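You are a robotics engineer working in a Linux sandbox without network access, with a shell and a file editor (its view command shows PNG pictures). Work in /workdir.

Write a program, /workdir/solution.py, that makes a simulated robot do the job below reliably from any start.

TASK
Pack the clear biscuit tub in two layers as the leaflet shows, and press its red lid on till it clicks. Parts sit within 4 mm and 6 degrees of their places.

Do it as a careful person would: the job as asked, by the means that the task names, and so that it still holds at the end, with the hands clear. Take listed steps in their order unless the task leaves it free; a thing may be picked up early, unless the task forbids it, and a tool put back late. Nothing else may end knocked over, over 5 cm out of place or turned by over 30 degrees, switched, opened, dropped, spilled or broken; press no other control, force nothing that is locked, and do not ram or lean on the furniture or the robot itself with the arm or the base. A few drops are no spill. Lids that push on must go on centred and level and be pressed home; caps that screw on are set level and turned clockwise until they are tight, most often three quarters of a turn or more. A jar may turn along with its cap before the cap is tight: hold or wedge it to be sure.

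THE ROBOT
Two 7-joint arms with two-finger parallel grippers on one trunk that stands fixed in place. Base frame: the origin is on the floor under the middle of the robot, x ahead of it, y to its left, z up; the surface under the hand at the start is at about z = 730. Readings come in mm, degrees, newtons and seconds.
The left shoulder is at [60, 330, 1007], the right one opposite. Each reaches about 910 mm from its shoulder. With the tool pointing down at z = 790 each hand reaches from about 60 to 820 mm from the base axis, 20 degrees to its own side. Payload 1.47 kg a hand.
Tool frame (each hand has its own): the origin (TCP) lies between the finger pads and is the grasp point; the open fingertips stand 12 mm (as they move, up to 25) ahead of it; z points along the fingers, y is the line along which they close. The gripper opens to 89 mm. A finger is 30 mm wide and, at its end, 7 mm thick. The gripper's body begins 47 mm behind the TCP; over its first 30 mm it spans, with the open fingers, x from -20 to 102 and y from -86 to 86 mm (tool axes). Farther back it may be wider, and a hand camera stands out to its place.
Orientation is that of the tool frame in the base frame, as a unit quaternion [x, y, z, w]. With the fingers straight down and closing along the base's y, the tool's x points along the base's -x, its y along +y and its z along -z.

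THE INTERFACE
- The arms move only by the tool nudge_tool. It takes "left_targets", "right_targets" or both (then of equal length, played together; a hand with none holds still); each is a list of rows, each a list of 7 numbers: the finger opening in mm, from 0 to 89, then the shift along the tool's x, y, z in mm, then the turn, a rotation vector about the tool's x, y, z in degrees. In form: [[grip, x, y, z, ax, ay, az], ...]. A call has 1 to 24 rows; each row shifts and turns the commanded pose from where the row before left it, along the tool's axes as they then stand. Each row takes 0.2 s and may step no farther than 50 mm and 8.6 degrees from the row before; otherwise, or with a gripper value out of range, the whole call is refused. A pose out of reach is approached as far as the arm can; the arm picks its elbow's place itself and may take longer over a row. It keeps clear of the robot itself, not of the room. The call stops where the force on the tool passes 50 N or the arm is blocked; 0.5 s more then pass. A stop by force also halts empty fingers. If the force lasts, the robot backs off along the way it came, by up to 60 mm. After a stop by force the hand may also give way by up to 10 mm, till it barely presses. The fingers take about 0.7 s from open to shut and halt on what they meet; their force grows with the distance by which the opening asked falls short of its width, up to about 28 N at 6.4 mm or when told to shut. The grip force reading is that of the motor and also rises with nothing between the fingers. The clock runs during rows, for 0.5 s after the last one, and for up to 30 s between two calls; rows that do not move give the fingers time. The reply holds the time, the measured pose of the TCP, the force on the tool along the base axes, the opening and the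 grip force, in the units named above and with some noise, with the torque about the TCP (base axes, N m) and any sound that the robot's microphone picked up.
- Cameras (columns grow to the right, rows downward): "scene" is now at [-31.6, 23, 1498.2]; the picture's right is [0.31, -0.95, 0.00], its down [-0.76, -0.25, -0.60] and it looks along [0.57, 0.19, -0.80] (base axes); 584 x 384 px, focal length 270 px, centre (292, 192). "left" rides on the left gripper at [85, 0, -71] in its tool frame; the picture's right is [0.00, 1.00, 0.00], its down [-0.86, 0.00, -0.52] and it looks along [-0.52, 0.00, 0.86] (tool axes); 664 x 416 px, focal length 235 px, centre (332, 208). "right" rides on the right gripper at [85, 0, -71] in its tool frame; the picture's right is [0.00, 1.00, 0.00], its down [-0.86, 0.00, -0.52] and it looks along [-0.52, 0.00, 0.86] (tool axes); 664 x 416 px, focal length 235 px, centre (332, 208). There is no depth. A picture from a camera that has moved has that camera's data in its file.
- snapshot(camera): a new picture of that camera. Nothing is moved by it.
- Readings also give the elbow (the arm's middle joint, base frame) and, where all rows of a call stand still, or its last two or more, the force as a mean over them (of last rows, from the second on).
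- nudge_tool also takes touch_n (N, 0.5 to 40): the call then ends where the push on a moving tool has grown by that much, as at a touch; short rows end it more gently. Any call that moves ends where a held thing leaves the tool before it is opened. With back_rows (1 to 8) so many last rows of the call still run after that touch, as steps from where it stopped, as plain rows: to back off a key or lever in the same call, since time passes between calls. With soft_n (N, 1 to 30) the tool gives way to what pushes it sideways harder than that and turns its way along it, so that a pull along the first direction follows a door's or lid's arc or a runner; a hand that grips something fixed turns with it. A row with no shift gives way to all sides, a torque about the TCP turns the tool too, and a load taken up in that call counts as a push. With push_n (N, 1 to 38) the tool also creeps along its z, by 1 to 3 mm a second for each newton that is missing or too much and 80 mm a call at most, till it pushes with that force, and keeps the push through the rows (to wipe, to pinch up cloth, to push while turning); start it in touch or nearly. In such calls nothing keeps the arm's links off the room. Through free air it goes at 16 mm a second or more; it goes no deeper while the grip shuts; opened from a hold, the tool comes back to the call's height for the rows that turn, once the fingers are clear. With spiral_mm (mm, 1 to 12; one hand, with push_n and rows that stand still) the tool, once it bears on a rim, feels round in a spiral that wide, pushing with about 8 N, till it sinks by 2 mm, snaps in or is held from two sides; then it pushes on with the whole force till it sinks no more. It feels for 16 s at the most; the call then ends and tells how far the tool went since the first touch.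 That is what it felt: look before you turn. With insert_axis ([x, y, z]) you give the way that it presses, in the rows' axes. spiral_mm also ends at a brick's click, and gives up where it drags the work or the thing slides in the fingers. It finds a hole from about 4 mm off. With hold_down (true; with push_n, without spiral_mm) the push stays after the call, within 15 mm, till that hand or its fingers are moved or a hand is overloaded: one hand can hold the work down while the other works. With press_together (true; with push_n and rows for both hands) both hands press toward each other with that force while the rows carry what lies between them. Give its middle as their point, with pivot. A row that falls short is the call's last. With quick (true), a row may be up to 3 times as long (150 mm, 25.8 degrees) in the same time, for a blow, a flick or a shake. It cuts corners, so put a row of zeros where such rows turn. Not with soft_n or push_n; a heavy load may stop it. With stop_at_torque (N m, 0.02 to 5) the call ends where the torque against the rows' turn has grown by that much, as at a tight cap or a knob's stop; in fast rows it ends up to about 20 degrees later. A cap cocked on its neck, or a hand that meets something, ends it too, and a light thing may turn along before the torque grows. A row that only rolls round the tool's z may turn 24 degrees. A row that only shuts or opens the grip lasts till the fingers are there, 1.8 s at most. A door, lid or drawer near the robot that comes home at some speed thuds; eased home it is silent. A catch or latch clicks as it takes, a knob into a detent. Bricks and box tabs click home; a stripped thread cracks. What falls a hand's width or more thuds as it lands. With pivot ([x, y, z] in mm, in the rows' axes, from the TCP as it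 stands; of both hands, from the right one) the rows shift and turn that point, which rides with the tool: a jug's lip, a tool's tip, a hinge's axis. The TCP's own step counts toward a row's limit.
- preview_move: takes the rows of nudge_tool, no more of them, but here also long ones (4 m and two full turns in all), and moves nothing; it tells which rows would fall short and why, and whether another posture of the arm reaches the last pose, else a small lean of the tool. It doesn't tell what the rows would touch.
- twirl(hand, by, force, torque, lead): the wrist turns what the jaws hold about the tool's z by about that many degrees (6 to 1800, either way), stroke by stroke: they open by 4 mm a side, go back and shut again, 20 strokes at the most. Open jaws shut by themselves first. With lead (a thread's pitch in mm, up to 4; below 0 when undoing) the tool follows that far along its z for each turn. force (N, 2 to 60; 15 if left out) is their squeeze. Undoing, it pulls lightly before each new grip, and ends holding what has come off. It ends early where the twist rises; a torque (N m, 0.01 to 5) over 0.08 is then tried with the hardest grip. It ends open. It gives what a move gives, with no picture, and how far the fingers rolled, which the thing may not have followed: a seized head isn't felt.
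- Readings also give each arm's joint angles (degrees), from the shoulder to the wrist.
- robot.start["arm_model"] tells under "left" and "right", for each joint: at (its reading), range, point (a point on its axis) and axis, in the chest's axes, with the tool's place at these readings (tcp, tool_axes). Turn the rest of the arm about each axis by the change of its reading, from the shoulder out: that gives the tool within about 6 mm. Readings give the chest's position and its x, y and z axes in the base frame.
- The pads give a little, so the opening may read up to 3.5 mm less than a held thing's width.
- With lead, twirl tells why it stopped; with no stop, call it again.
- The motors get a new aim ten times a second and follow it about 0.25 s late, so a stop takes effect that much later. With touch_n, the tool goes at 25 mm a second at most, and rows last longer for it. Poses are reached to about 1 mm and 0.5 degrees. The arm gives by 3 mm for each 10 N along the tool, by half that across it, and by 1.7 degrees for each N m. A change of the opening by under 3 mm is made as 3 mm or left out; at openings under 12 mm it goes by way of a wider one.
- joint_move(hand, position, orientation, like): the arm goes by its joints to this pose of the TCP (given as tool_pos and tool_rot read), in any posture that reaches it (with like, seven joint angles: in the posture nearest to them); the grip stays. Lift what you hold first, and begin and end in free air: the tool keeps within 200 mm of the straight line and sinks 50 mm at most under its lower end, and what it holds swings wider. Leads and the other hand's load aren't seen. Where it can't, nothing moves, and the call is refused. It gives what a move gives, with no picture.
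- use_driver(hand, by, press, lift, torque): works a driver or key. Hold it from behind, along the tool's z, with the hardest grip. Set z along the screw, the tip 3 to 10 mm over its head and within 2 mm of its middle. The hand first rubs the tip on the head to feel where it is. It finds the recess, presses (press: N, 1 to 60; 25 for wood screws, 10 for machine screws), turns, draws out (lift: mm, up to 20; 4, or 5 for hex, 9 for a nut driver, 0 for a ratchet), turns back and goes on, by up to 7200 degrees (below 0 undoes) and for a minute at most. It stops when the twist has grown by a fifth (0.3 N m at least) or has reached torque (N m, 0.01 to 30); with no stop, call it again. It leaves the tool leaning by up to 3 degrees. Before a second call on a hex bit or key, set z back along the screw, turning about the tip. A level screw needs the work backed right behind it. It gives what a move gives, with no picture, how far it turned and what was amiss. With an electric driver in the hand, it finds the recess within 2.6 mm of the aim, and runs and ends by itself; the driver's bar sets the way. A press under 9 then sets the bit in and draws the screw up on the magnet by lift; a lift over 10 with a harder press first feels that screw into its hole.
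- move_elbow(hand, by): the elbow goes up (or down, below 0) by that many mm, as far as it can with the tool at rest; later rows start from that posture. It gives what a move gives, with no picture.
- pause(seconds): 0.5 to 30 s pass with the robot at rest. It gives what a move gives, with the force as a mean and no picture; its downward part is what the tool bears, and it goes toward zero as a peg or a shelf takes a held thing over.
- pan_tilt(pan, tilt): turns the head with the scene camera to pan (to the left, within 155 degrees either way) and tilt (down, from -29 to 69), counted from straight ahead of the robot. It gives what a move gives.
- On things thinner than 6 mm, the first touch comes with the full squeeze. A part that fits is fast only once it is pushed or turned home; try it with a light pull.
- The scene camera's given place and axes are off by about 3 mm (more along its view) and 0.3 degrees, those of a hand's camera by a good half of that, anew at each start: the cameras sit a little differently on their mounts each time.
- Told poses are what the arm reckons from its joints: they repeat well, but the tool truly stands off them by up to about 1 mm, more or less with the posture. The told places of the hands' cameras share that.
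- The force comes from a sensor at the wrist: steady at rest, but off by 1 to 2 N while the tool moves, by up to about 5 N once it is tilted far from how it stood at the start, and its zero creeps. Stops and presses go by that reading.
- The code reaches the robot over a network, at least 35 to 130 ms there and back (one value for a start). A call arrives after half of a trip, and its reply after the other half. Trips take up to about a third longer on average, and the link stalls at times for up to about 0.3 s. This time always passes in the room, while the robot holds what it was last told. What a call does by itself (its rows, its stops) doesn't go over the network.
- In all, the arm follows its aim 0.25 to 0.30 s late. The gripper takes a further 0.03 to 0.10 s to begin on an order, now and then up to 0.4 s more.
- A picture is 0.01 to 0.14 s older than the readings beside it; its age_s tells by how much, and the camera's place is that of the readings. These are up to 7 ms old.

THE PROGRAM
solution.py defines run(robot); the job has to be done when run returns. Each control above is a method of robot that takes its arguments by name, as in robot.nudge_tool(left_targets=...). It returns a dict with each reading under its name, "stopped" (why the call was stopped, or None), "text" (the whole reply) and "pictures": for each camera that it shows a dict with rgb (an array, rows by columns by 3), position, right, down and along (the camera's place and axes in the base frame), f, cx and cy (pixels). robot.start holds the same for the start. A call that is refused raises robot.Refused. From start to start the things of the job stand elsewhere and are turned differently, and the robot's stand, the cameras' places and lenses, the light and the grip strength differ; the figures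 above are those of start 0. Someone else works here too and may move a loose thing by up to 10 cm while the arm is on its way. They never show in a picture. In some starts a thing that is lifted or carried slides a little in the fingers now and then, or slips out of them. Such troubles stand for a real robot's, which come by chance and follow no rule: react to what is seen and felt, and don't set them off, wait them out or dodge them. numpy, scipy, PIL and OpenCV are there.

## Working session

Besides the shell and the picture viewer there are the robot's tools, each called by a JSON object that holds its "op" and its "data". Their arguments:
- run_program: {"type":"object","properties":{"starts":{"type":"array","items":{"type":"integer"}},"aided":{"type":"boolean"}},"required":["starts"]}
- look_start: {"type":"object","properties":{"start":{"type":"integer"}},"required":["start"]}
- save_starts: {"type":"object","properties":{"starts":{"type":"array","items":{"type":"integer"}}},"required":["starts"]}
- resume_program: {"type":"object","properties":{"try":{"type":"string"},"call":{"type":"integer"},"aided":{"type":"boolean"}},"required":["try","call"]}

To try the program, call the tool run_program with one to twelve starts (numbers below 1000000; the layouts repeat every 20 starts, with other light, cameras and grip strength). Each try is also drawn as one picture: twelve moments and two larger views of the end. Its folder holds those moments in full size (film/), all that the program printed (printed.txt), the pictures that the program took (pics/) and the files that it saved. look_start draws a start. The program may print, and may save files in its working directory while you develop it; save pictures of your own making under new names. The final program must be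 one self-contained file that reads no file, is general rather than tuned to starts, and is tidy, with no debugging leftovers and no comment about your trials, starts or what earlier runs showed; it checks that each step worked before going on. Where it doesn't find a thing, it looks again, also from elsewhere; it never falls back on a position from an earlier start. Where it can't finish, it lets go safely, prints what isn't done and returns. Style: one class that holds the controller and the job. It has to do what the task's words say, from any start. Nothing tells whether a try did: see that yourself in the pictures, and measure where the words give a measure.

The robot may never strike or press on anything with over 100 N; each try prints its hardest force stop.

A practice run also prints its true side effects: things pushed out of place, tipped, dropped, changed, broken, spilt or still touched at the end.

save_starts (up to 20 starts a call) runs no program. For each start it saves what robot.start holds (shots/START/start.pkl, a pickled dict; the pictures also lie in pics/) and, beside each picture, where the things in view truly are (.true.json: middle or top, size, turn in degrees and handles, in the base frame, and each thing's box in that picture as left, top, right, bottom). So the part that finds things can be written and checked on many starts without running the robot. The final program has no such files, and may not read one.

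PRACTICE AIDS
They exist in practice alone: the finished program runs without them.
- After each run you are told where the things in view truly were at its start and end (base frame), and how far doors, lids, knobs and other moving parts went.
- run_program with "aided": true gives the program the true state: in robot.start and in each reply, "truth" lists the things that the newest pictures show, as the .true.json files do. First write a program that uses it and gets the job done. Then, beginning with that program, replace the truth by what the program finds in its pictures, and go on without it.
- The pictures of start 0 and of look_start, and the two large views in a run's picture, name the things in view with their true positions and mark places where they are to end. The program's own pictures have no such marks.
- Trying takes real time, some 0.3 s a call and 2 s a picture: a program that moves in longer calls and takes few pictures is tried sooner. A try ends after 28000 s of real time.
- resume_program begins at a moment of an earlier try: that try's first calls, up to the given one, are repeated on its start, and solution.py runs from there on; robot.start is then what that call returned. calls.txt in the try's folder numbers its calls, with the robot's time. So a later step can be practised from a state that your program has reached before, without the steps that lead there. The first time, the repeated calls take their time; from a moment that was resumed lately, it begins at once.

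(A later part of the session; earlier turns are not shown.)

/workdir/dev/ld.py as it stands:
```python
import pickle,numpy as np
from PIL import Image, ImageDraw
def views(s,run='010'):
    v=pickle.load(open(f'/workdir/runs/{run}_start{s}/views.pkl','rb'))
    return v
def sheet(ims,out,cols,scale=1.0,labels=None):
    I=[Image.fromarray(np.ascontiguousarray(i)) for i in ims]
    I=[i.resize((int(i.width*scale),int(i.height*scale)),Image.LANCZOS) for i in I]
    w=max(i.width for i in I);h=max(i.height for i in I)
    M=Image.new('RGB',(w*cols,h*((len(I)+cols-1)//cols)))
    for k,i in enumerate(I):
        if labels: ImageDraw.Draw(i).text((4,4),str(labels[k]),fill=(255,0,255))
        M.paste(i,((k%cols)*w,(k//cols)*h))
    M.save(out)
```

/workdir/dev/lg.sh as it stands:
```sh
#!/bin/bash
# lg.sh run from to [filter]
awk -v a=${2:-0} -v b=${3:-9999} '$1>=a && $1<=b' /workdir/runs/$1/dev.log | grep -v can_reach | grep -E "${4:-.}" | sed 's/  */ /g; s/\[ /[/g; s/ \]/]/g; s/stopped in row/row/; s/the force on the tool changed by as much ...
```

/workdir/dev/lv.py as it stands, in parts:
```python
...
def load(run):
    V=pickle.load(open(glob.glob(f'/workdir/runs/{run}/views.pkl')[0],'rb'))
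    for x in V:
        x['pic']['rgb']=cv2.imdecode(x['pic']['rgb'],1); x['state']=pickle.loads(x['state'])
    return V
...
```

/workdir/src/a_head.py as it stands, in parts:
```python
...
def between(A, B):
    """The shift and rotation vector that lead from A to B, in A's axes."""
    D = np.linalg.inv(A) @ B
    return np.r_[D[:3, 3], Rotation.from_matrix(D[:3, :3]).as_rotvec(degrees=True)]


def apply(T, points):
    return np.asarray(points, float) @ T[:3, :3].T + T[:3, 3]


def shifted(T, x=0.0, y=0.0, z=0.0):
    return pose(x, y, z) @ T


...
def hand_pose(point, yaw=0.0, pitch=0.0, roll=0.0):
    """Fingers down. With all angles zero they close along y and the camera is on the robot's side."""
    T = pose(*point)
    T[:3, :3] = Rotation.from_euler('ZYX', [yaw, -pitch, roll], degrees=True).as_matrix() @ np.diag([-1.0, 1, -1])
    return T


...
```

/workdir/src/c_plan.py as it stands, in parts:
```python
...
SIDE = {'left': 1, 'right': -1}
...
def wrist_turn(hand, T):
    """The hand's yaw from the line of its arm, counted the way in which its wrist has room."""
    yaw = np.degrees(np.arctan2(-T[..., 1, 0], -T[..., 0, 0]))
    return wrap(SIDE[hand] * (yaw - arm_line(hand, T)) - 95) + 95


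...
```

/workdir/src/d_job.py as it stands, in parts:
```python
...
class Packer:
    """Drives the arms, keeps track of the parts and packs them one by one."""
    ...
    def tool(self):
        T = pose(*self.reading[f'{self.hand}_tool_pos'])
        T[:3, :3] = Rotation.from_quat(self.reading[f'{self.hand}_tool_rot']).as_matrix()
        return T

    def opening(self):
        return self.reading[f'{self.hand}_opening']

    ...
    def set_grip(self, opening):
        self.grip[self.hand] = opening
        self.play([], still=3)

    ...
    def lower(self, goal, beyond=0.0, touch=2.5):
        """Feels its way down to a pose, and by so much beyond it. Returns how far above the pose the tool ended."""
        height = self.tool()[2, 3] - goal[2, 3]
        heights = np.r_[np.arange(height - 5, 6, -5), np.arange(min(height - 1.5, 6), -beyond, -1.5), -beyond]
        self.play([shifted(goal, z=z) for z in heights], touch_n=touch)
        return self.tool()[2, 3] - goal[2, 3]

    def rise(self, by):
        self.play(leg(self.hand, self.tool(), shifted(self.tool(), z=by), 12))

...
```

View /workdir/runs/019_start2/film.png

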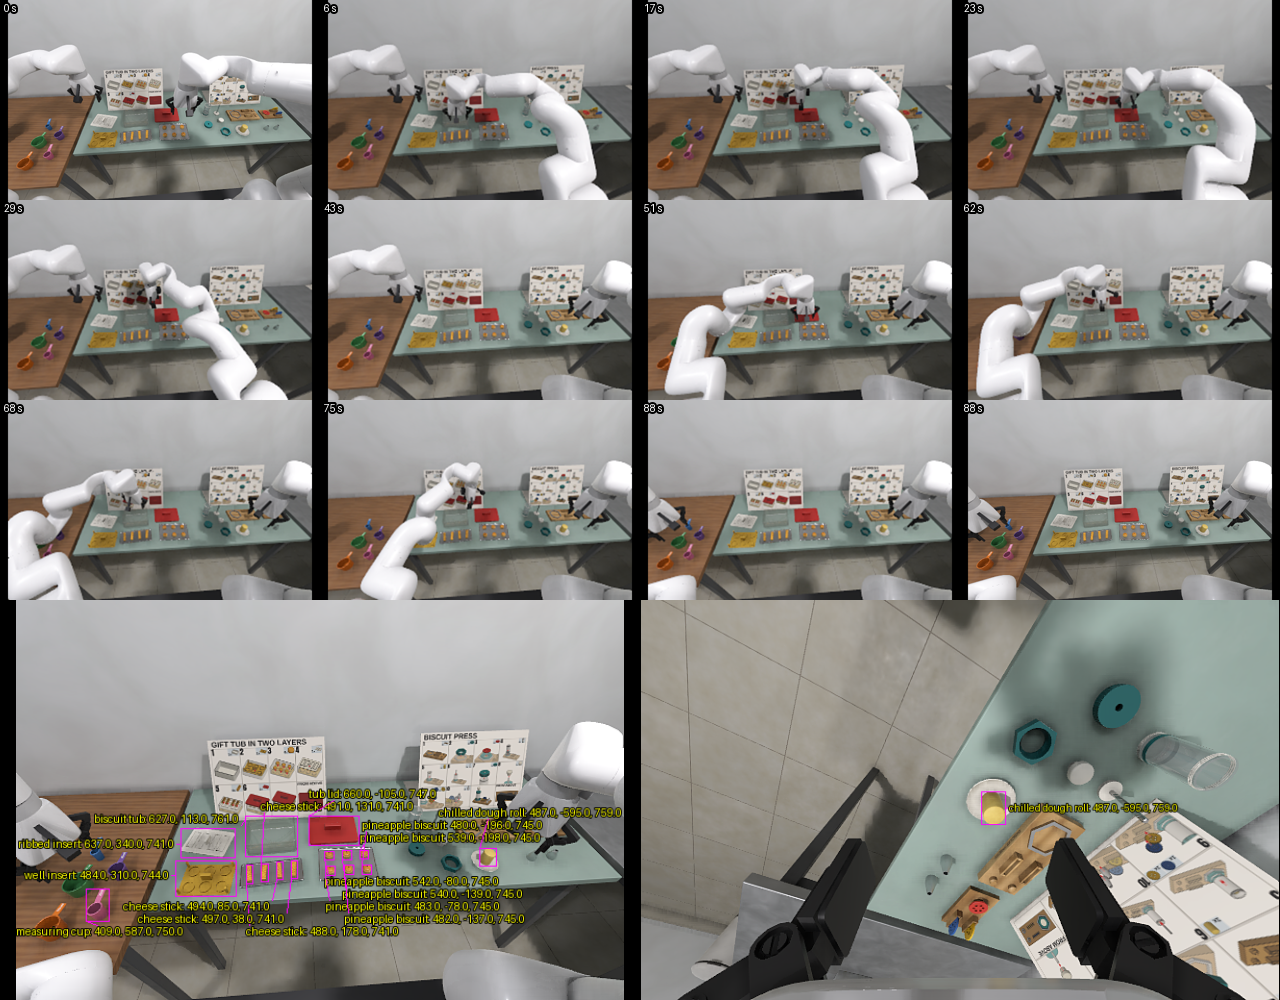

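```bash
cd /workdir; cat src/a_head.py src/b_vision.py src/c_plan.py src/d_job.py > /tmp/sol.py; cat > dev/ik.py <<'E'
import sys,pickle; sys.path.insert(0,'/tmp')
from sol import *
from scipy.optimize import least_squares
np.set_printoptions(precision=0,suppress=True,linewidth=200)
M=pickle.load(open('/workdir/shots/0/start.pkl','rb'))['arm_model']
def fk(hand,q):
    m=M[hand]; T=np.eye(4); pts=[]
    for a,p,q0,qq in zip(m['axis'],m['point'],m['at'],q):
        pts.append(apply(T,p))
        R=np.eye(4); R[:3,:3]=Rotation.from_rotvec(np.array(a)*(qq-q0),degrees=True).as_matrix(); R[:3,3]=p-R[:3,:3]@p
        T=T@R
    E=np.eye(4); E[:3,:3]=np.array(m['tool_axes']).T; E[:3,3]=m['tcp']
    return shifted(T@E,z=1007),np.array(pts)+(0,0,1007)
def swivel(hand,pts):
    S,El,W=pts[0],pts[3],pts[4]; u=(W-S)/np.linalg.norm(W-S); up=np.array([0,0,1.])-u*u[2]; up/=np.linalg.norm(up); out=np.cross(up,u)*SIDE[hand]
    return np.degrees(np.arctan2((El-S)@out,(El-S)@up))
def ik(hand,T,sw,q0):
    def f(q):
        X,p=fk(hand,q); return np.r_[between(X,T),swivel(hand,p)-sw]
    r=least_squares(f,q0); return r.x,np.abs(r.fun).max()
if __name__=='__main__':
    for sw in (30,45,60):
      for hand,y in (('left',240),('right',-240)):
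        print(sw,hand,ik(hand,hand_pose((490,y,1000),0,-6),sw,[-50,30,75,110,-25,85,-150]))
    for sw in (20,45,65):
        print('swivel',sw)
        for x,y,z,yaw,pitch in ((540,-80,745,0,0),(480,-200,745,0,0),(650,160,745,-24,20),(650,160,745,-24,0),(480,330,745,-8,0),(480,380,745,90,0),(450,380,745,190,0),(420,50,745,-45,0),(420,50,745,150,0),(420,50,745,0,30),(420,50,745,0,-15),(560,50,745,160,30),(380,520,1000,60,0)):
            T=hand_pose((x,y,z),yaw,pitch); q,e=ik('left',T,sw,[-30,40,60,100,-25,70,-150+float(wrist_turn('left',T))]); print((x,y,z,yaw,pitch),'turn %.0f'%wrist_turn('left',T),q,'%.1f'%e,fk('left',q)[1][3])
E
python3 dev/ik.py
```

```text
30 left (array([ -77.,   26.,  100.,  112.,  -23.,   80., -149.]), np.float64(4.263256414560601e-13))
30 right (array([ -77.,   26.,  100.,  112.,  -23.,   80., -149.]), np.float64(3.979039320256561e-13))
45 left (array([ -72.,   38.,  102.,  111.,  -34.,   86., -140.]), np.float64(5.115907697472721e-13))
45 right (array([ -72.,   38.,  102.,  111.,  -34.,   86., -140.]), np.float64(3.694822225952521e-13))
60 left (array([ -67.,   50.,  106.,  109.,  -44.,   93., -132.]), np.float64(2.2737367544323206e-13))
60 right (array([ -67.,   50.,  106.,  109.,  -44.,   93., -132.]), np.float64(6.821210263296962e-13))
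swivel 20
(540, -80, 745, 0, 0) turn 41 [  21.   51.   26.   84.  -26.   51. -125.] 0.0 [ 292.  217. 1155.]
(480, -200, 745, 0, 0) turn 52 [  37.   60.   23.   67.  -24.   58. -117.] 0.0 [ 268.  145. 1113.]
(650, 160, 745, -24, 20) turn -8 [ -15.   43.   30.  109.  -48.   18. -156.] 0.0 [ 293.  366. 1189.]
(650, 160, 745, -24, 0) turn -8 [  -6.   48.   27.   90.  -27.   48. -172.] 0.0 [ 311.  331. 1167.]
(480, 330, 745, -8, 0) turn -8 [ -53.   27.   49.  137.  -41.   32. -159.] 0.0 [ 189.  436. 1253.]
(480, 380, 745, 90, 0) turn 83 [-59.  27.  49. 136. -41.  32. -68.] 0.0 [ 178.  450. 1252.]
(450, 380, 745, 190, 0) turn 183 [-67.  25.  55. 142. -43.  30.  34.] 0.0 [ 158.  452. 1260.]
(420, 50, 745, -45, 0) turn -7 [  -7.   30.   43.  130.  -38.   34. -160.] 0.0 [ 242.  317. 1242.]
(420, 50, 745, 150, 0) turn 188 [ -7.  30.  43. 130. -38.  34.  35.] 0.0 [ 242.  317. 1242.]
(420, 50, 745, 0, 30) turn 38 [  -7.   28.   47.  138. -100.   36.  -55.] 0.0 [ 231.  312. 1250.]
(420, 50, 745, 0, -15) turn 38 [  -2.   34.   38.  119.  -16.   47. -134.] 0.0 [ 259.  305. 1227.]
(560, 50, 745, 160, 30) turn 189 [ 18.  67.  22.  51. -14.  94.  15.] 0.0 [ 330.  224. 1075.]
(380, 520, 1000, 60, 0) turn 29 [-167.   26.  142.  131.  -16.   71. -136.] 0.0 [ -21.  382. 1289.]
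swivel 45
(540, -80, 745, 0, 0) turn 41 [   5.   63.   53.   82.  -53.   62. -112.] 0.0 [ 331.  267. 1112.]
(480, -200, 745, 0, 0) turn 52 [  25.   69.   49.   65.  -50.   67. -107.] 0.0 [ 303.  175. 1081.]
(650, 160, 745, -24, 20) turn -8 [ -35.   59.   56.  106.  -77.   36. -142.] 0.0 [ 302.  446. 1135.]
(650, 160, 745, -24, 0) turn -8 [ -23.   61.   54.   88.  -54.   60. -159.] 0.0 [ 326.  397. 1122.]
(480, 330, 745, -8, 0) turn -8 [ -72.   49.   70.  134.  -67.   50. -143.] 0.0 [ 177.  536. 1187.]
(480, 380, 745, 90, 0) turn 83 [-79.  49.  70. 133. -67.  50. -52.] 0.0 [ 154.  548. 1187.]
(450, 380, 745, 190, 0) turn 183 [-85.  48.  73. 139. -69.  49.  50.] 0.0 [ 131.  551. 1193.]
(420, 50, 745, -45, 0) turn -7 [ -28.   50.   67.  126.  -65.   52. -144.] 0.0 [ 293.  399. 1179.]
(420, 50, 745, 150, 0) turn 188 [-28.  50.  67. 126. -65.  52.  51.] 0.0 [ 293.  399. 1179.]
(420, 50, 745, 0, 30) turn 38 [ -28.   49.   70.  139. -107.   58.  -61.] 0.0 [ 287.  394. 1188.]
(420, 50, 745, 0, -15) turn 38 [ -24.   53.   63.  116.  -45.   59. -115.] 0.0 [ 305.  386. 1166.]
(560, 50, 745, 160, 30) turn 189 [  8.  74.  47.  49. -36.  99.  23.] 0.0 [ 343.  252. 1053.]
(380, 520, 1000, 60, 0) turn 29 [-139.   42.  124.  129.  -35.   80. -120.] 0.0 [ -45.  478. 1243.]
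swivel 65
(540, -80, 745, 0, 0) turn 41 [  -2.   75.   70.   81.  -71.   73. -107.] 0.0 [ 349.  292. 1066.]
(480, -200, 745, 0, 0) turn 52 [  19.   78.   68.   63.  -69.   76. -103.] 0.0 [ 319.  190. 1047.]
(650, 160, 745, -24, 20) turn -8 [ -43.   73.   70.  105.  -92.   51. -140.] 0.0 [ 302.  489. 1074.]
(650, 160, 745, -24, 0) turn -8 [ -30.   74.   71.   86.  -72.   73. -153.] 0.0 [ 333.  430. 1072.]
(480, 330, 745, -8, 0) turn -8 [ -78.   67.   79.  133.  -79.   67. -138.] 0.0 [ 168.  587. 1112.]
(480, 380, 745, 90, 0) turn 83 [-84.  67.  79. 132. -79.  67. -47.] 0.0 [ 139.  597. 1111.]
(450, 380, 745, 190, 0) turn 183 [-90.  67.  81. 138. -80.  67.  54.] 0.0 [ 114.  602. 1115.]
(420, 50, 745, -45, 0) turn -7 [ -34.   68.   78.  125.  -78.   68. -139.] 0.0 [ 317.  443. 1106.]
(420, 50, 745, 150, 0) turn 188 [-34.  68.  78. 125. -78.  68.  56.] 0.0 [ 317.  443. 1106.]
(420, 50, 745, 0, 30) turn 38 [ -35.   67.   78.  141. -114.   75.  -67.] 0.0 [ 315.  443. 1110.]
(420, 50, 745, 0, -15) turn 38 [ -30.   70.   75.  115.  -61.   72. -106.] 0.0 [ 326.  428. 1097.]
(560, 50, 745, 160, 30) turn 189 [  3.  81.  66.  48. -54. 106.  28.] 0.0 [ 349.  264. 1030.]
(380, 520, 1000, 60, 0) turn 29 [-126.   58.  121.  127.  -46.   91. -109.] 0.0 [ -40.  545. 1186.]
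```

```bash
cd /workdir; grep -l -i "snap'\|a snap\|click" runs/*/dev.log runs/*/printed.txt | head -30; grep -h -i "click" runs/01[4-8]*/printed.txt; for r in 014_start0 017_start0 017_start1 017_start3; do echo $r; tail -9 runs/$r/dev.log | sed 's/  */ /g' | cut -c1-260; done; grep -h -i -B3 -A3 "snap" runs/00*/printed.txt runs/01[0-3]*/printed.txt | cut -c1-250 | head -60
```

```text
runs/007_start0/printed.txt
runs/009_start0/printed.txt
runs/013_start0/printed.txt
runs/014_start0/printed.txt
runs/015_start0/printed.txt
runs/015_start1/printed.txt
runs/015_start2/printed.txt
runs/015_start3/printed.txt
runs/017_start0/printed.txt
runs/017_start1/printed.txt
runs/017_start2/printed.txt
runs/017_start3/printed.txt
runs/018_start2/printed.txt
runs/018_start4/printed.txt
runs/018_start5/printed.txt
calls 126 pics 26 real 171 robot 204.8 click False
calls 21 pics 7 real 29 robot 35.4 click False
calls 41 pics 11 real 50 robot 67.5 click False
calls 24 pics 7 real 30 robot 38.8 click False
calls 41 pics 12 real 51 robot 66.7 click False
calls 203 pics 59 real 246 robot 341.3 click False
calls 228 pics 65 real 253 robot 350.8 click False
calls 64 pics 20 real 72 robot 100.3 click False
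calls 204 pics 60 real 229 robot 314.3 click False
calls 71 pics 20 real 74 robot 100.3 click False
calls 225 pics 58 real 252 robot 344.7 click False
calls 110 pics 29 real 117 robot 158.7 click False
014_start0
117 snap 24 l [ 546.7 -176.4 833.7] [35.5 0.1 -8.2]
117 fit biscuit 1 [ 545.9 -179.5 734.1] y0.0 t0.0 d [-1.7 -0.2 0.2 0. -0. -0. ] sh 0.94 vis 1.00 dbt 0.36 ERR [-0.1 -0.5 0.1] tilt 0
119 align [-0.1 -0.1 0.1 -0.1 -0. 0. ]
120 snap 25 l [ 544. -176.9 788.2] [35. -0. -8.1]
120 fit biscuit 2 [ 545.4 -179.7 735.1] y0.0 t0.0 d [-0.5 -0.2 1. 0. -0. -0. ] sh 0.47 vis 1.00 dbt 0.63 ERR [58.4 -0.7 1.1] tilt 0
124 align [-0.6 -0.2 0.7 -0.2 -0. 0. ]
125 lower h -0.5 xy [0.1 0.2] F [0.1, 0.2, 0.1] M [-0.01, 0.02, 0.0]
126 set_grip 25.0 -> 24.7 0.0
126 TROUBLE the pineapple biscuit isn't well between the fingers
017_start0
199 locate lid 1 [(658, -105, 730, 0.86)]
199 can_reach False
199 can_reach False
199 can_reach False
199 can_reach False
199 TROUBLE no arm can bring the lid to its place
200 set_grip 69.0 -> 68.9 0.0
202 snap 58 r [ 499.1 -104.3 900.1] [-0.1 0.3 -0.1]
202 locate lid 1 [(658, -106, 730, 0.8)]
017_start1
222 fit lid 2 [ 585.7 -254.3 730.2] y92.2 t0.0 sh 1.00 vis 0.85 dbt 0.07 ERR [-0.3 0.7 0.2] 0.2 tilt 0
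222 fit lid 1 [ 585.4 -254.2 730.2] y92.1 t0.0 sh 1.00 vis 0.82 dbt 0.08 ERR [-0.6 0.8 0.2] 0.1 tilt 0
222 align [-0.4 0. 1.8 0.2 -0.1 0.1]
223 lower h -0.5 xy [ 0.7 -0.2] F [0.0, -0.2, 0.3] M [0.04, 0.0, -0.01]
224 set_grip 35.0 -> 60.0 27.7
224 TROUBLE the lid isn't well between the fingers
225 set_grip 69.0 -> 69.2 0.1
227 snap 64 r [ 560.3 -253.6 900. ] [-0.1 -0.2 -0.1]
227 locate lid 1 [(586, -254, 730, 1.0)]
017_start3
200 locate lid 1 [(702, -172, 730, 0.94)]
200 can_reach False
200 can_reach False
200 can_reach False
200 can_reach False
200 TROUBLE no arm can bring the lid to its place
201 set_grip 69.0 -> 68.8 0.1
203 snap 59 r [ 499.8 -172.6 900.5] [ 0.2 -0.1 -0.5]
203 locate lid 1 [(702, -172, 730, 0.98)]
press r t 248.3 to [633.   88.  811.3] err [-0.3  0.  12. ] [ 0.2 -0.3  0.2] F [-0.2, 0.2, 1.3] open 16.1 27.9 J7 -63.4 stopped in row 17 (right hand): the force on the tool changed by as mu 
[-0.14, -0.02, -0.01]
   T tub lid [633.0, 88.0, 803.0] -94.0 0 [785.0, 820.0]
 r t 250.0 to [633.   88.  823.3] err [-0.3  0.1  0. ] [ 0.2 -0.3  0.2] F [-0.1, 0.5, 0.7] open 30.0 0.0 J7 -63.4  {'heard': 'snap'}
 r t 251.4 to [600.   0. 900.] err [-0.5 -0.2 -0.9] [ 0.3 -0.2  0.2] F [0.1, 0.2, 0.0] open 30.0 0.0 J7 -74.6  
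   T biscuit tub [633.0, 88.0, 761.0] -94.0 0 [730.0, 792.0]
   T well insert [634.0, 89.0, 748.0] 86.0 0 [734.0, 763.0]
--
push4 r t 248.5 to [632.7  86.8 830.9] err [ 0.   0.5 14. ] [ 0.2  0.3 -0.3] F [0.2, 0.3, 1.0] open 0.0 21.9 J7 -62.0 stopped in row 6 (right hand): the force on the tool changed by as muc 
   T tub lid [633.0, 87.0, 803.0] -94.0 0 [785.0, 820.0]
wait r t 249.8 to [632.7  86.8 844.9] err [0.  0.5 0. ] [ 0.1  0.2 -0.3] F [-0.1, 0.2, 0.5] open 0.0 21.5 J7 -62.0  
off r t 251.3 to [632.7  86.8 846.9] err [0.2 0.5 0. ] [ 0.1  0.2 -0.3] F [0.1, 0.5, 0.3] open 0.0 21.8 J7 -61.9  {'heard': 'snap'}
push8 r t 254.9 to [632.7  86.8 832.9] err [ 0.1  0.2 12. ] [ 0.2  0.3 -0.3] F [-0.2, -0.1, 0.7] open 0.0 21.8 J7 -61.9 stopped in row 14 (right hand): the force on the tool changed by as mu 
   T tub lid [633.0, 87.0, 803.0] -94.0 0 [785.0, 820.0]
wait r t 256.2 to [632.7  86.8 844.9] err [0.2 0.2 0. ] [ 0.2  0.3 -0.3] F [-0.2, 0.1, 0.3] open 0.0 21.4 J7 -61.9  
```

```bash
cd /workdir; for r in 007_start0 009_start0 013_start0; do echo == $r; grep -n -i -E "lid|press|push|wait|off|snap" runs/$r/printed.txt | tail -32 | cut -c1-210; done; tail -45 runs/013_start0/solution.py; grep -n "heard" runs/018_start4/dev.log; cat runs/018_start4/printed.txt
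```

```text
== 007_start0
86:   T tub lid [660.0, -105.0, 747.0] -90.0 0 [730.0, 765.0]
103:   T tub lid [660.0, -105.0, 747.0] -90.0 0 [730.0, 765.0]
121:   T tub lid [660.0, -105.0, 747.0] -90.0 0 [730.0, 765.0]
139:   T tub lid [660.0, -105.0, 747.0] -90.0 0 [730.0, 765.0]
157:   T tub lid [660.0, -105.0, 747.0] -90.0 0 [730.0, 765.0]
165:lidtop r t 221.1 to [ 660. -105.  760.] err [-0.3  0.4  5.6] [ 0.1 -0.1  0.2] F [0.1, 0.1, 0.8] open 34.1 0.2 J7 -93.8 stopped in row 17 (right hand): the force on the tool changed by as mu 
171:lid r t 232.9 to [633.   88.  815.6] err [-0.8  0.   7.8] [ 0.2 -0.3  0.2] F [0.5, 0.0, 1.0] open 16.1 27.9 J7 -63.8 stopped in row 19 (right hand): the force on the tool changed by as mu 
174:   T tub lid [632.0, 88.0, 803.0] -94.0 0 [785.0, 821.0]
175:press r t 236.6 to [633.   88.  811.4] err [-0.4 -0.1 11.9] [ 0.2 -0.3  0.2] F [0.0, 0.1, 1.0] open 16.1 27.8 J7 -63.7 stopped in row 14 (right hand): the force on the tool changed by as mu 
177:   T tub lid [633.0, 88.0, 803.0] -94.0 0 [785.0, 820.0]
178:press r t 240.0 to [633.   88.  811.3] err [-0.7 -0.2 12. ] [ 0.2 -0.3  0.2] F [-0.2, 0.2, 0.9] open 16.1 28.0 J7 -63.7 stopped in row 14 (right hand): the force on the tool changed by as mu 
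180:   T tub lid [632.0, 88.0, 803.0] -94.0 0 [785.0, 820.0]
181:press r t 244.2 to [633.   88.  811.3] err [-0.3 -0.1 12. ] [ 0.2 -0.3  0.2] F [0.0, 0.2, 1.7] open 16.1 28.0 J7 -63.5 stopped in row 17 (right hand): the force on the tool changed by as mu 
183:   T tub lid [633.0, 88.0, 803.0] -94.0 0 [785.0, 820.0]
184:press r t 248.3 to [633.   88.  811.3] err [-0.3  0.  12. ] [ 0.2 -0.3  0.2] F [-0.2, 0.2, 1.3] open 16.1 27.9 J7 -63.4 stopped in row 17 (right hand): the force on the tool changed by as mu 
186:   T tub lid [633.0, 88.0, 803.0] -94.0 0 [785.0, 820.0]
187: r t 250.0 to [633.   88.  823.3] err [-0.3  0.1  0. ] [ 0.2 -0.3  0.2] F [-0.1, 0.5, 0.7] open 30.0 0.0 J7 -63.4  {'heard': 'snap'}
202:   T tub lid [633.0, 88.0, 803.0] -94.0 0 [785.0, 820.0]
== 009_start0
2:lid r t 233.2 to [632.7  86.8 817.6] err [-0.2  0.6  6.2] [ 0.1  0.2 -0.3] F [-0.2, 0.0, 0.3] open 16.1 28.2 J7 -63.0 stopped in row 16 (right hand): the force on the tool changed by as mu 
4:   T tub lid [633.0, 87.0, 803.0] -94.0 0 [785.0, 821.0]
5:wait r t 236.1 to [632.7  86.8 823.8] err [-0.2  0.6  0. ] [ 0.1  0.2 -0.3] F [0.0, 0.4, 0.2] open 16.1 28.2 J7 -63.0  
11:   T tub lid [633.0, 87.0, 803.0] -94.0 0 [785.0, 820.0]
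12:push4 r t 248.5 to [632.7  86.8 830.9] err [ 0.   0.5 14. ] [ 0.2  0.3 -0.3] F [0.2, 0.3, 1.0] open 0.0 21.9 J7 -62.0 stopped in row 6 (right hand): the force on the tool changed by as muc 
13:   T tub lid [633.0, 87.0, 803.0] -94.0 0 [785.0, 820.0]
14:wait r t 249.8 to [632.7  86.8 844.9] err [0.  0.5 0. ] [ 0.1  0.2 -0.3] F [-0.1, 0.2, 0.5] open 0.0 21.5 J7 -62.0  
15:off r t 251.3 to [632.7  86.8 846.9] err [0.2 0.5 0. ] [ 0.1  0.2 -0.3] F [0.1, 0.5, 0.3] open 0.0 21.8 J7 -61.9  {'heard': 'snap'}
16:push8 r t 254.9 to [632.7  86.8 832.9] err [ 0.1  0.2 12. ] [ 0.2  0.3 -0.3] F [-0.2, -0.1, 0.7] open 0.0 21.8 J7 -61.9 stopped in row 14 (right hand): the force on the tool changed by as mu 
17:   T tub lid [633.0, 87.0, 803.0] -94.0 0 [785.0, 820.0]
18:wait r t 256.2 to [632.7  86.8 844.9] err [0.2 0.2 0. ] [ 0.2  0.3 -0.3] F [-0.2, 0.1, 0.3] open 0.0 21.4 J7 -61.9  
19:off r t 257.7 to [632.7  86.8 846.9] err [0.1 0.4 0. ] [ 0.1  0.2 -0.3] F [0.1, 0.2, 0.4] open 0.0 21.8 J7 -61.9  
20:push12 r t 262.3 to [632.7  86.8 832.9] err [ 0.3  0.5 11.8] [ 0.2 -0.  -0.3] F [0.0, -0.3, 0.9] open 0.0 22.2 J7 -61.9 stopped in row 20 (right hand): the force on the tool changed by as mu 
21:   T tub lid [633.0, 88.0, 803.0] -94.0 0 [785.0, 820.0]
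22:wait r t 263.6 to [632.7  86.8 844.7] err [0.3 0.6 0. ] [ 0.2 -0.  -0.3] F [0.0, -0.2, 0.5] open 0.0 21.8 J7 -61.9  
23:off r t 265.1 to [632.7  86.8 846.7] err [0.3 0.5 0.4] [ 0.2 -0.  -0.3] F [0.2, 0.3, 0.3] open 0.0 21.6 J7 -61.9  
24:push18 r t 270.7 to [632.7  86.8 832.7] err [ 0.4  1.  12. ] [ 0.1 -0.6 -0.3] F [-2.4, -2.3, 16.0] open 0.0 21.9 J7 -62.1  
25:   T tub lid [634.0, 88.0, 803.0] -94.0 0 [785.0, 820.0]
26:wait r t 272.0 to [632.7  86.8 832.7] err [ 0.5  1.1 12. ] [ 0.1 -0.6 -0.2] F [-2.2, -2.1, 15.8] open 0.0 22.0 J7 -62.1  
27:off r t 273.5 to [632.7  86.8 834.7] err [ 0.6  1.1 10. ] [ 0.1 -0.6 -0.2] F [-1.8, -1.8, 14.8] open 0.0 21.8 J7 -62.0  
28:push26 r t 279.0 to [632.7  86.8 820.7] err [ 1.2  1.6 23.8] [ 0.1 -1.  -0.1] F [-6.4, -4.7, 31.7] open 0.0 21.9 J7 -62.1  
29:   T tub lid [635.0, 89.0, 803.0] -94.0 0 [785.0, 820.0]
30:wait r t 280.4 to [632.7  86.8 820.7] err [ 1.4  1.7 23.8] [ 0.1 -1.  -0.1] F [-6.4, -4.9, 31.6] open 0.0 22.2 J7 -62.1  
31:off r t 281.9 to [632.7  86.8 822.7] err [ 1.6  1.9 21.8] [ 0.2 -0.9 -0.1] F [-5.1, -3.6, 29.1] open 0.0 21.7 J7 -62.1  
38:   T tub lid [633.0, 88.0, 811.0] -94.0 0 [794.0, 829.0]
41:   T tub lid [633.0, 88.0, 803.0] -94.0 0 [785.0, 820.0]
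== 013_start0
def _call2(self,name,**k):
    _G.packer=self
    r=_call(self,name,**k); _G.calls+=1; h=self.hand
    if 'truth' in r: _G.truth=r['truth']
    if name=='snapshot':
        p=r['pictures'][k['camera']]; import inspect
        _G.views.append(dict(call=_G.calls,hand=h,camera=k['camera'],pic={**p,'rgb':cv2.imencode('.png',p['rgb'])[1]},tool=self.tool(),opening=self.opening(),truth=r.get('truth'),
            where=[f.function for f in inspect.stack()[1:7] if not f.function.startswith(('_','<'))],
            state=_pk.dumps({n:getattr(self,n) for n in ('table','mount','held','loose','placed','filled','wall')})))
        _say('  snap',len(_G.views)-1,h[0],self.tool()[:3,3],hand_angles(self.tool()))
    elif r.get('stopped') or r.get('heard'):
        _say('  !',name,self.tool()[:3,3],'F',r.get(h+'_force'),'M',r.get(h+'_moment'),'open',self.opening(),(r.get('stopped') or '')[:110],r.get('heard') or '')
    return r
Packer.call=_call2
_fit=fit
def fit(views,shape,T,spread,search=None):
    r=_fit(views,shape,T,spread,search); kind=[k for k,v in SHAPES.items() if v is shape]
    if not _G.depth: _say('    fit',kind[0] if kind else 'other',len(views),_f(r.pose),'d',between(T,r.pose),'sh %.2f vis %.2f dbt %.2f'%(r.share,r.visible,r.doubt[:2].max()),_err(kind[0],r.pose) if kind else '')
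    return r
_locate=locate
def locate(views,kind,*a,**k):
    _G.depth+=1; R=_locate(views,kind,*a,**k); _G.depth-=1
    _say('  locate',kind,len(R),[(*r.pose[:3,3].round().astype(int).tolist(),round(float(r.share),2)) for r in R])
    return R
def _wrap(name,show):
    if not hasattr(Packer,name): return
    f=getattr(Packer,name)
    def g(self,*a,**k):
        r=f(self,*a,**k); _say(name,show(self,r,*a,**k)); return r
    setattr(Packer,name,g)
_wrap('lower',lambda s,r,goal,*a,**k:'h %.1f xy %s F %s M %s'%(r,(s.tool()-goal)[:2,3],s.reading[s.hand+'_force'],s.reading[s.hand+'_moment']))
_wrap('align',lambda s,r,goal,*a,**k:between(s.tool(),goal))
_wrap('set_grip',lambda s,r,o:'%.1f -> %s %s'%(o,s.opening(),s.reading[s.hand+'_gripper_force']))
_wrap('can_reach',lambda s,r,p:r)
_wrap('choose_plan',lambda s,r,part,target:'== %s %s %s w%.0f take %s put %s cost %.1f'%(part.kind,part.pose[:3,3],r.hand,r.grasp.width,hand_angles(part.pose@r.take@r.grasp.pose),hand_angles(target@r.put@r.grasp.pose),r.cost))
def _ti(self,*a):
    Exception.__init__(self,*a); _say('TROUBLE',*a); print('T',_G.calls,*a)
Trouble.__init__=_ti
_run=run
def run(robot):
    t0=_time.time()
    try: _run(robot)
    except Exception: print(_tb.format_exc()[-1200:]); _say(_tb.format_exc())
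    _pk.dump(_G.views,open('views.pkl','wb'))
    print('calls',_G.calls,'pics',len(_G.views),'real %.0f'%(_time.time()-t0),'robot',_G.packer.reading['time'],'click',_G.packer.clicked)
calls 225 pics 58 real 252 robot 344.7 click False
```

```bash
cd /workdir; cat src/a_head.py src/b_vision.py src/c_plan.py src/d_job.py > solution.py; cat >> solution.py <<'E'

def run(robot):
    np.set_printoptions(precision=1,suppress=True,linewidth=200)
    p=Packer(robot); p.hand='right'; p.grip['right']=40.0
    oc=p.call
    def call(name,**k):
        r=oc(name,**k)
        if r.get('heard'): print('   HEARD',r['heard'],r['time'])
        return r
    p.call=call
    def show(tag,t=True):
        print(tag,p.reading['time'],p.tool()[:3,3],'F',p.reading['right_force'],'M',p.reading['right_moment'],p.opening())
        if t:
            r=p.call('snapshot',camera='scene')
            print('    ',[(x['name'][:4],x['centre'],x['yaw'],x['tilt'],x['foot_top_z']) for x in r['truth'] if x['name'] in('tub lid','biscuit tub')])
    show('start')
    p.lower(shifted(p.tool(),z=-16),0,2.5); show('down')
    p.lower(p.tool(),beyond=16,touch=12); show('pressed')
    p.set_grip(75); show('open')
    p.call('pause',seconds=2); p.rise(40); show('up')
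    p.set_grip(0)
    for f in (4,8,14,22):
        T=p.tool()
        p.lower(shifted(T,z=-20),beyond=20,touch=f); show('push%d'%f,False)
        p.rise(T[2,3]-p.tool()[2,3]); show('off')
E
```

```text
(no output)
```

{"op": "resume_program", "data": {"try": "018_start4", "call": 219, "aided": true}}

```text
start 4: the program ran to its end; ended at 362 s after 23 calls; force stops 0; side effects: none; picture: runs/020_start4/film.png
truly, at the start (base frame, mm): biscuit tub middle [580.0, 49.0, 761.0], turned -75.0 degrees; well insert middle [446.0, 277.0, 744.0], turned -83.0 degrees; ribbed insert middle [593.0, 300.0, 741.0], turned -99.0 degrees; pineapple biscuit middle [478.0, -100.0, 745.0], turned 91.0 degrees; pineapple biscuit middle [479.0, -159.0, 745.0], turned 131.0 degrees; pineapple biscuit middle [480.0, -218.0, 745.0], turned 171.0 degrees; pineapple biscuit middle [419.0, -101.0, 745.0], turned -149.0 degrees; pineapple biscuit middle [420.0, -160.0, 745.0], turned -109.0 degrees; pineapple biscuit middle [422.0, -219.0, 745.0], turned -69.0 degrees; cheese stick middle [431.0, 125.0, 741.0], turned -82.0 degrees; cheese stick middle [434.0, 78.0, 741.0], turned -91.0 degrees; cheese stick middle [436.0, 31.0, 741.0], turned -84.0 degrees; cheese stick middle [439.0, -16.0, 741.0], turned -93.0 degrees; tub lid middle [660.0, -283.0, 747.0], turned -167.0 degrees; biscuit sheet middle [450.0, -160.0, 734.0], turned -89.0 degrees; leaflet middle [779.0, 70.0, 863.0], turned -90.0 degrees
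truly, at the end (base frame, mm): biscuit tub middle [583.0, 53.0, 761.0], turned -74.0 degrees; well insert middle [583.0, 52.0, 748.0], turned -74.0 degrees; ribbed insert middle [583.0, 52.0, 774.0], turned 106.0 degrees; pineapple biscuit middle [597.0, 107.0, 748.0], turned 143.0 degrees; cheese stick middle [590.0, 28.0, 773.0], turned -74.0 degrees; cheese stick middle [567.0, 105.0, 773.0], turned -74.0 degrees; cheese stick middle [577.0, 74.0, 773.0], turned -74.0 degrees; cheese stick middle [599.0, -2.0, 773.0], turned -73.0 degrees; tub lid middle [583.0, 53.0, 803.0], turned -74.0 degrees; cheese stick sheet middle [435.0, 55.0, 734.0], turned -87.0 degrees; leaflet middle [779.0, 70.0, 863.0], turned -90.0 degrees; measuring cup middle [359.0, 537.0, 750.0], turned -84.0 degrees; measuring cup middle [487.0, 535.0, 750.0], turned -90.0 degrees; biscuit sheet middle [450.0, -160.0, 734.0], turned -89.0 degrees; measuring cup middle [442.0, 632.0, 750.0], turned -102.0 degrees; measuring cup middle [315.0, 633.0, 750.0], turned -96.0 degrees
start 333.0 [579.3  50.1 829.7] F [0.1, 0.1, -0.7] M [-0.04, 0.01, -0.02] 60.1
     [('bisc', [579.0, 49.0, 761.0], -74.0, 0, [730.0, 792.0]), ('tub ', [580.0, 50.0, 813.0], -74.0, 0, [794.0, 831.0])]
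down 334.6 [579.5  50.5 820.1] F [-0.1, 0.2, 0.2] M [0.04, 0.05, -0.01] 60.1
     [('bisc', [580.0, 50.0, 761.0], -74.0, 0, [730.0, 792.0]), ('tub ', [580.0, 50.0, 803.0], -74.0, 0, [785.0, 821.0])]
pressed 336.8 [579.9  50.6 819.9] F [-0.6, -0.5, 1.0] M [0.06, -0.01, -0.01] 60.1
     [('bisc', [580.0, 50.0, 761.0], -74.0, 0, [730.0, 792.0]), ('tub ', [580.0, 51.0, 803.0], -74.0, 0, [785.0, 821.0])]
open 338.3 [579.5  50.5 819.6] F [-0.1, 0.3, -0.2] M [-0.06, -0.02, -0.01] 75.2
     [('bisc', [580.0, 50.0, 761.0], -74.0, 0, [730.0, 792.0]), ('tub ', [580.0, 50.0, 803.0], -74.0, 0, [785.0, 820.0])]
up 342.9 [579.2  50.4 859.8] F [-0.3, 0.1, -0.3] M [-0.03, -0.03, -0.02] 75.2
     [('bisc', [580.0, 50.0, 761.0], -74.0, 0, [730.0, 792.0]), ('tub ', [580.0, 50.0, 803.0], -74.0, 0, [785.0, 820.0])]
push4 346.8 [579.6  50.3 844.7] F [-0.4, -0.1, 0.6] M [-0.06, -0.04, -0.02] 0.0
   HEARD snap 348.3
off 348.3 [579.5  50.8 859.2] F [0.0, 0.0, -0.3] M [-0.02, -0.01, -0.02] 0.0
     [('bisc', [580.0, 50.0, 761.0], -74.0, 0, [730.0, 792.0]), ('tub ', [580.0, 50.0, 803.0], -74.0, 0, [785.0, 820.0])]
push8 350.7 [579.7  50.4 844.8] F [-0.1, 0.0, 0.6] M [-0.01, -0.02, -0.01] 0.0
off 352.2 [579.3  50.6 858.9] F [-0.1, 0.2, 0.0] M [-0.05, -0.01, -0.03] 0.0
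     [('bisc', [581.0, 51.0, 761.0], -74.0, 0, [730.0, 792.0]), ('tub ', [581.0, 51.0, 803.0], -74.0, 0, [785.0, 820.0])]
push14 355.1 [580.   50.7 844.8] F [-0.5, -0.4, 1.2] M [-0.04, -0.01, -0.01] 0.0
off 356.6 [579.1  50.2 858.3] F [-0.2, 0.3, -0.6] M [-0.06, 0.0, -0.02] 0.0
     [('bisc', [581.0, 51.0, 761.0], -74.0, 0, [730.0, 792.0]), ('tub ', [581.0, 52.0, 803.0], -74.0, 0, [785.0, 820.0])]
push22 360.3 [580.1  50.6 844.9] F [0.0, 0.5, 0.6] M [-0.07, -0.03, -0.01] 0.0
off 361.8 [578.8  50.6 857.2] F [-0.3, 0.1, -0.2] M [-0.03, -0.04, -0.03] 0.0
     [('bisc', [583.0, 53.0, 761.0], -74.0, 0, [730.0, 792.0]), ('tub ', [583.0, 53.0, 803.0], -74.0, 0, [785.0, 820.0])]
```

```bash
cd /workdir; cat dev/lv.py; dev/lg.sh 018_start4 0 300 snap | awk '{print $1,$3,$4,$5,$6,$7}' | tr '\n' ';'; python3 dev/lv.py 018_start4 10,11,15,31,40,51 2 1
```

```text
# load logged views of a dev run
import sys,pickle,glob; sys.path.insert(0,'/workdir/dev')
from ld import sheet
exec(''.join(open(f'/workdir/src/{n}.py').read() for n in('a_head','b_vision','c_plan','d_job')))
np.set_printoptions(precision=2,suppress=True,linewidth=200)
KIND={'biscuit tub':'tub','well insert':'wells','ribbed insert':'ribs','tub lid':'lid','pineapple biscuit':'biscuit','cheese stick':'stick'}
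def tpose(t):
    k=KIND[t['name']]
    return pose(*t['centre'][:2],t['foot_top_z'][0],t['yaw']+(90 if k=='stick' else 0))
def load(run):
    V=pickle.load(open(glob.glob(f'/workdir/runs/{run}/views.pkl')[0],'rb'))
    for x in V:
        x['pic']['rgb']=cv2.imdecode(x['pic']['rgb'],1); x['state']=pickle.loads(x['state'])
    return V
def truths(x,kind): return [tpose(t) for t in x['truth'] or [] if KIND.get(t['name'])==kind]
def packer(x,V=None):
    P=Packer(Record(start={})); P.__dict__.update(x['state']); P.hand=h=x['hand']
    if V is not None: P.table,P.mount=V[-1]['state']['table'],V[-1]['state']['mount']
    P.reading={h+'_tool_pos':x['tool'][:3,3],h+'_tool_rot':Rotation.from_matrix(x['tool'][:3,:3]).as_quat(),h+'_opening':x['opening']}
    P.grip[h]=x['opening']
    return P
def vw(x,V=None): return packer(x,V).view(x['pic'])
def draw(x,v,fits,scale=2):
    im=cv2.resize(x['pic']['rgb'],None,fx=scale,fy=scale,interpolation=cv2.INTER_CUBIC)
    m=cv2.resize(v.seen,None,fx=scale,fy=scale,interpolation=cv2.INTER_NEAREST)
    cs,_=cv2.findContours(1-m,cv2.RETR_LIST,cv2.CHAIN_APPROX_SIMPLE); cv2.drawContours(im,cs,-1,(0,255,255),1)
    for r in fits:
        e,left,found=r.dbg; e=e[0]
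        for p,l,f,s in zip(project(v,apply(r.pose,e.points)),left,found,e.seen):
            if s: cv2.circle(im,tuple(int(q) for q in (p+0.5)*scale),1,(0,0,255) if f and abs(l)<1 else (255,0,255),-1)
    return im[::-1,::-1]
def show(run,idx,cols=2,scale=1.0):
    V=load(run); sheet([V[i]['pic']['rgb'][::-1,::-1] for i in idx],'/tmp/m.png',cols,scale,idx)
if __name__=='__main__':
    show(sys.argv[1],[int(a) for a in sys.argv[2].split(',')],*[f(a) for f,a in zip((int,float),sys.argv[3:])])
2 0 r [489.2 -200. 1000.4];4 1 l [490. 260.3 999.8];7 2 l [535.7 48.8 899.7];10 3 l [446.5 276. 829.];12 4 l [447.5 277.3 786.5];19 5 l [609.5 63.8 838.6];22 6 l [579.3 47.9 829.3];30 7 l [580.1 49.3 830.3];33 8 l [470.3 -100.5 833.7];35 9 l [469.9 -100.1 788.2];39 10 l [588.9 98.3 835.6];43 11 l [589.4 98.3 834.1];52 12 r [475.5 -157.1 834.8];54 13 r [475.5 -157.3 787.5];59 14 r [616.1 11.4 834.9];63 15 r [615.6 10.9 834.9];66 16 r [416.1 -101.7 831.3];68 17 r [417.6 -101.4 788.1];73 18 r [607. 55.8 836.9];78 19 r [606. 56. 832.];81 20 r [426.2 -160.6 832.1];83 21 r [425.6 -160.8 787.2];89 22 r [545.6 87.7 834.6];94 23 r [544.9 85.7 834.2];97 24 r [473.3 -220.1 835.1];99 25 r [474.6 -219.6 788.7];103 26 r [567.2 -1.9 837.1];109 27 r [567.9 -0.7 835.2];112 28 r [421.4 -219.4 830.7];114 29 r [421.6 -219.7 787.7];118 30 r [550.8 40.7 835.2];123 31 r [551.9 41.5 831.];127 32 l [593.4 298.8 831.2];129 33 l [594.1 300.3 787.9];134 34 l [610.5 63.4 839.9];137 35 l [578.5 48.6 831.];142 36 l [579.2 48.7 831.];145 37 l [433.5 76.7 830.9];147 38 l [433.7 78. 785.7];151 39 l [564.8 102.7 832.7];156 40 l [563.5 101.5 826.7];159 41 l [438. -14.4 825.8];161 42 l [439.4 -16.2 785.3];165 43 l [595.7 -5.3 831.8];172 44 l [594.8 -6. 826.6];175 45 l [436.1 32.8 826.2];177 46 l [437.2 31.2 785.6];184 47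 l [573.9 69.6 832.8];188 48 l [574.2 70. 826.7];191 49 l [430.6 126.5 825.9];193 50 l [431.6 124.5 785.6];200 51 l [585.7 25.9 832.7];205 52 l [585.6 25.5 825.9];209 53 r [659.8 -283.3 830.3];211 54 r [659.9 -283.1 787.9];215 55 r [608.2 78.7 865.];218 56 r [579.4 50. 830.7];224 57 r [579.2 50.8 854.2];
```

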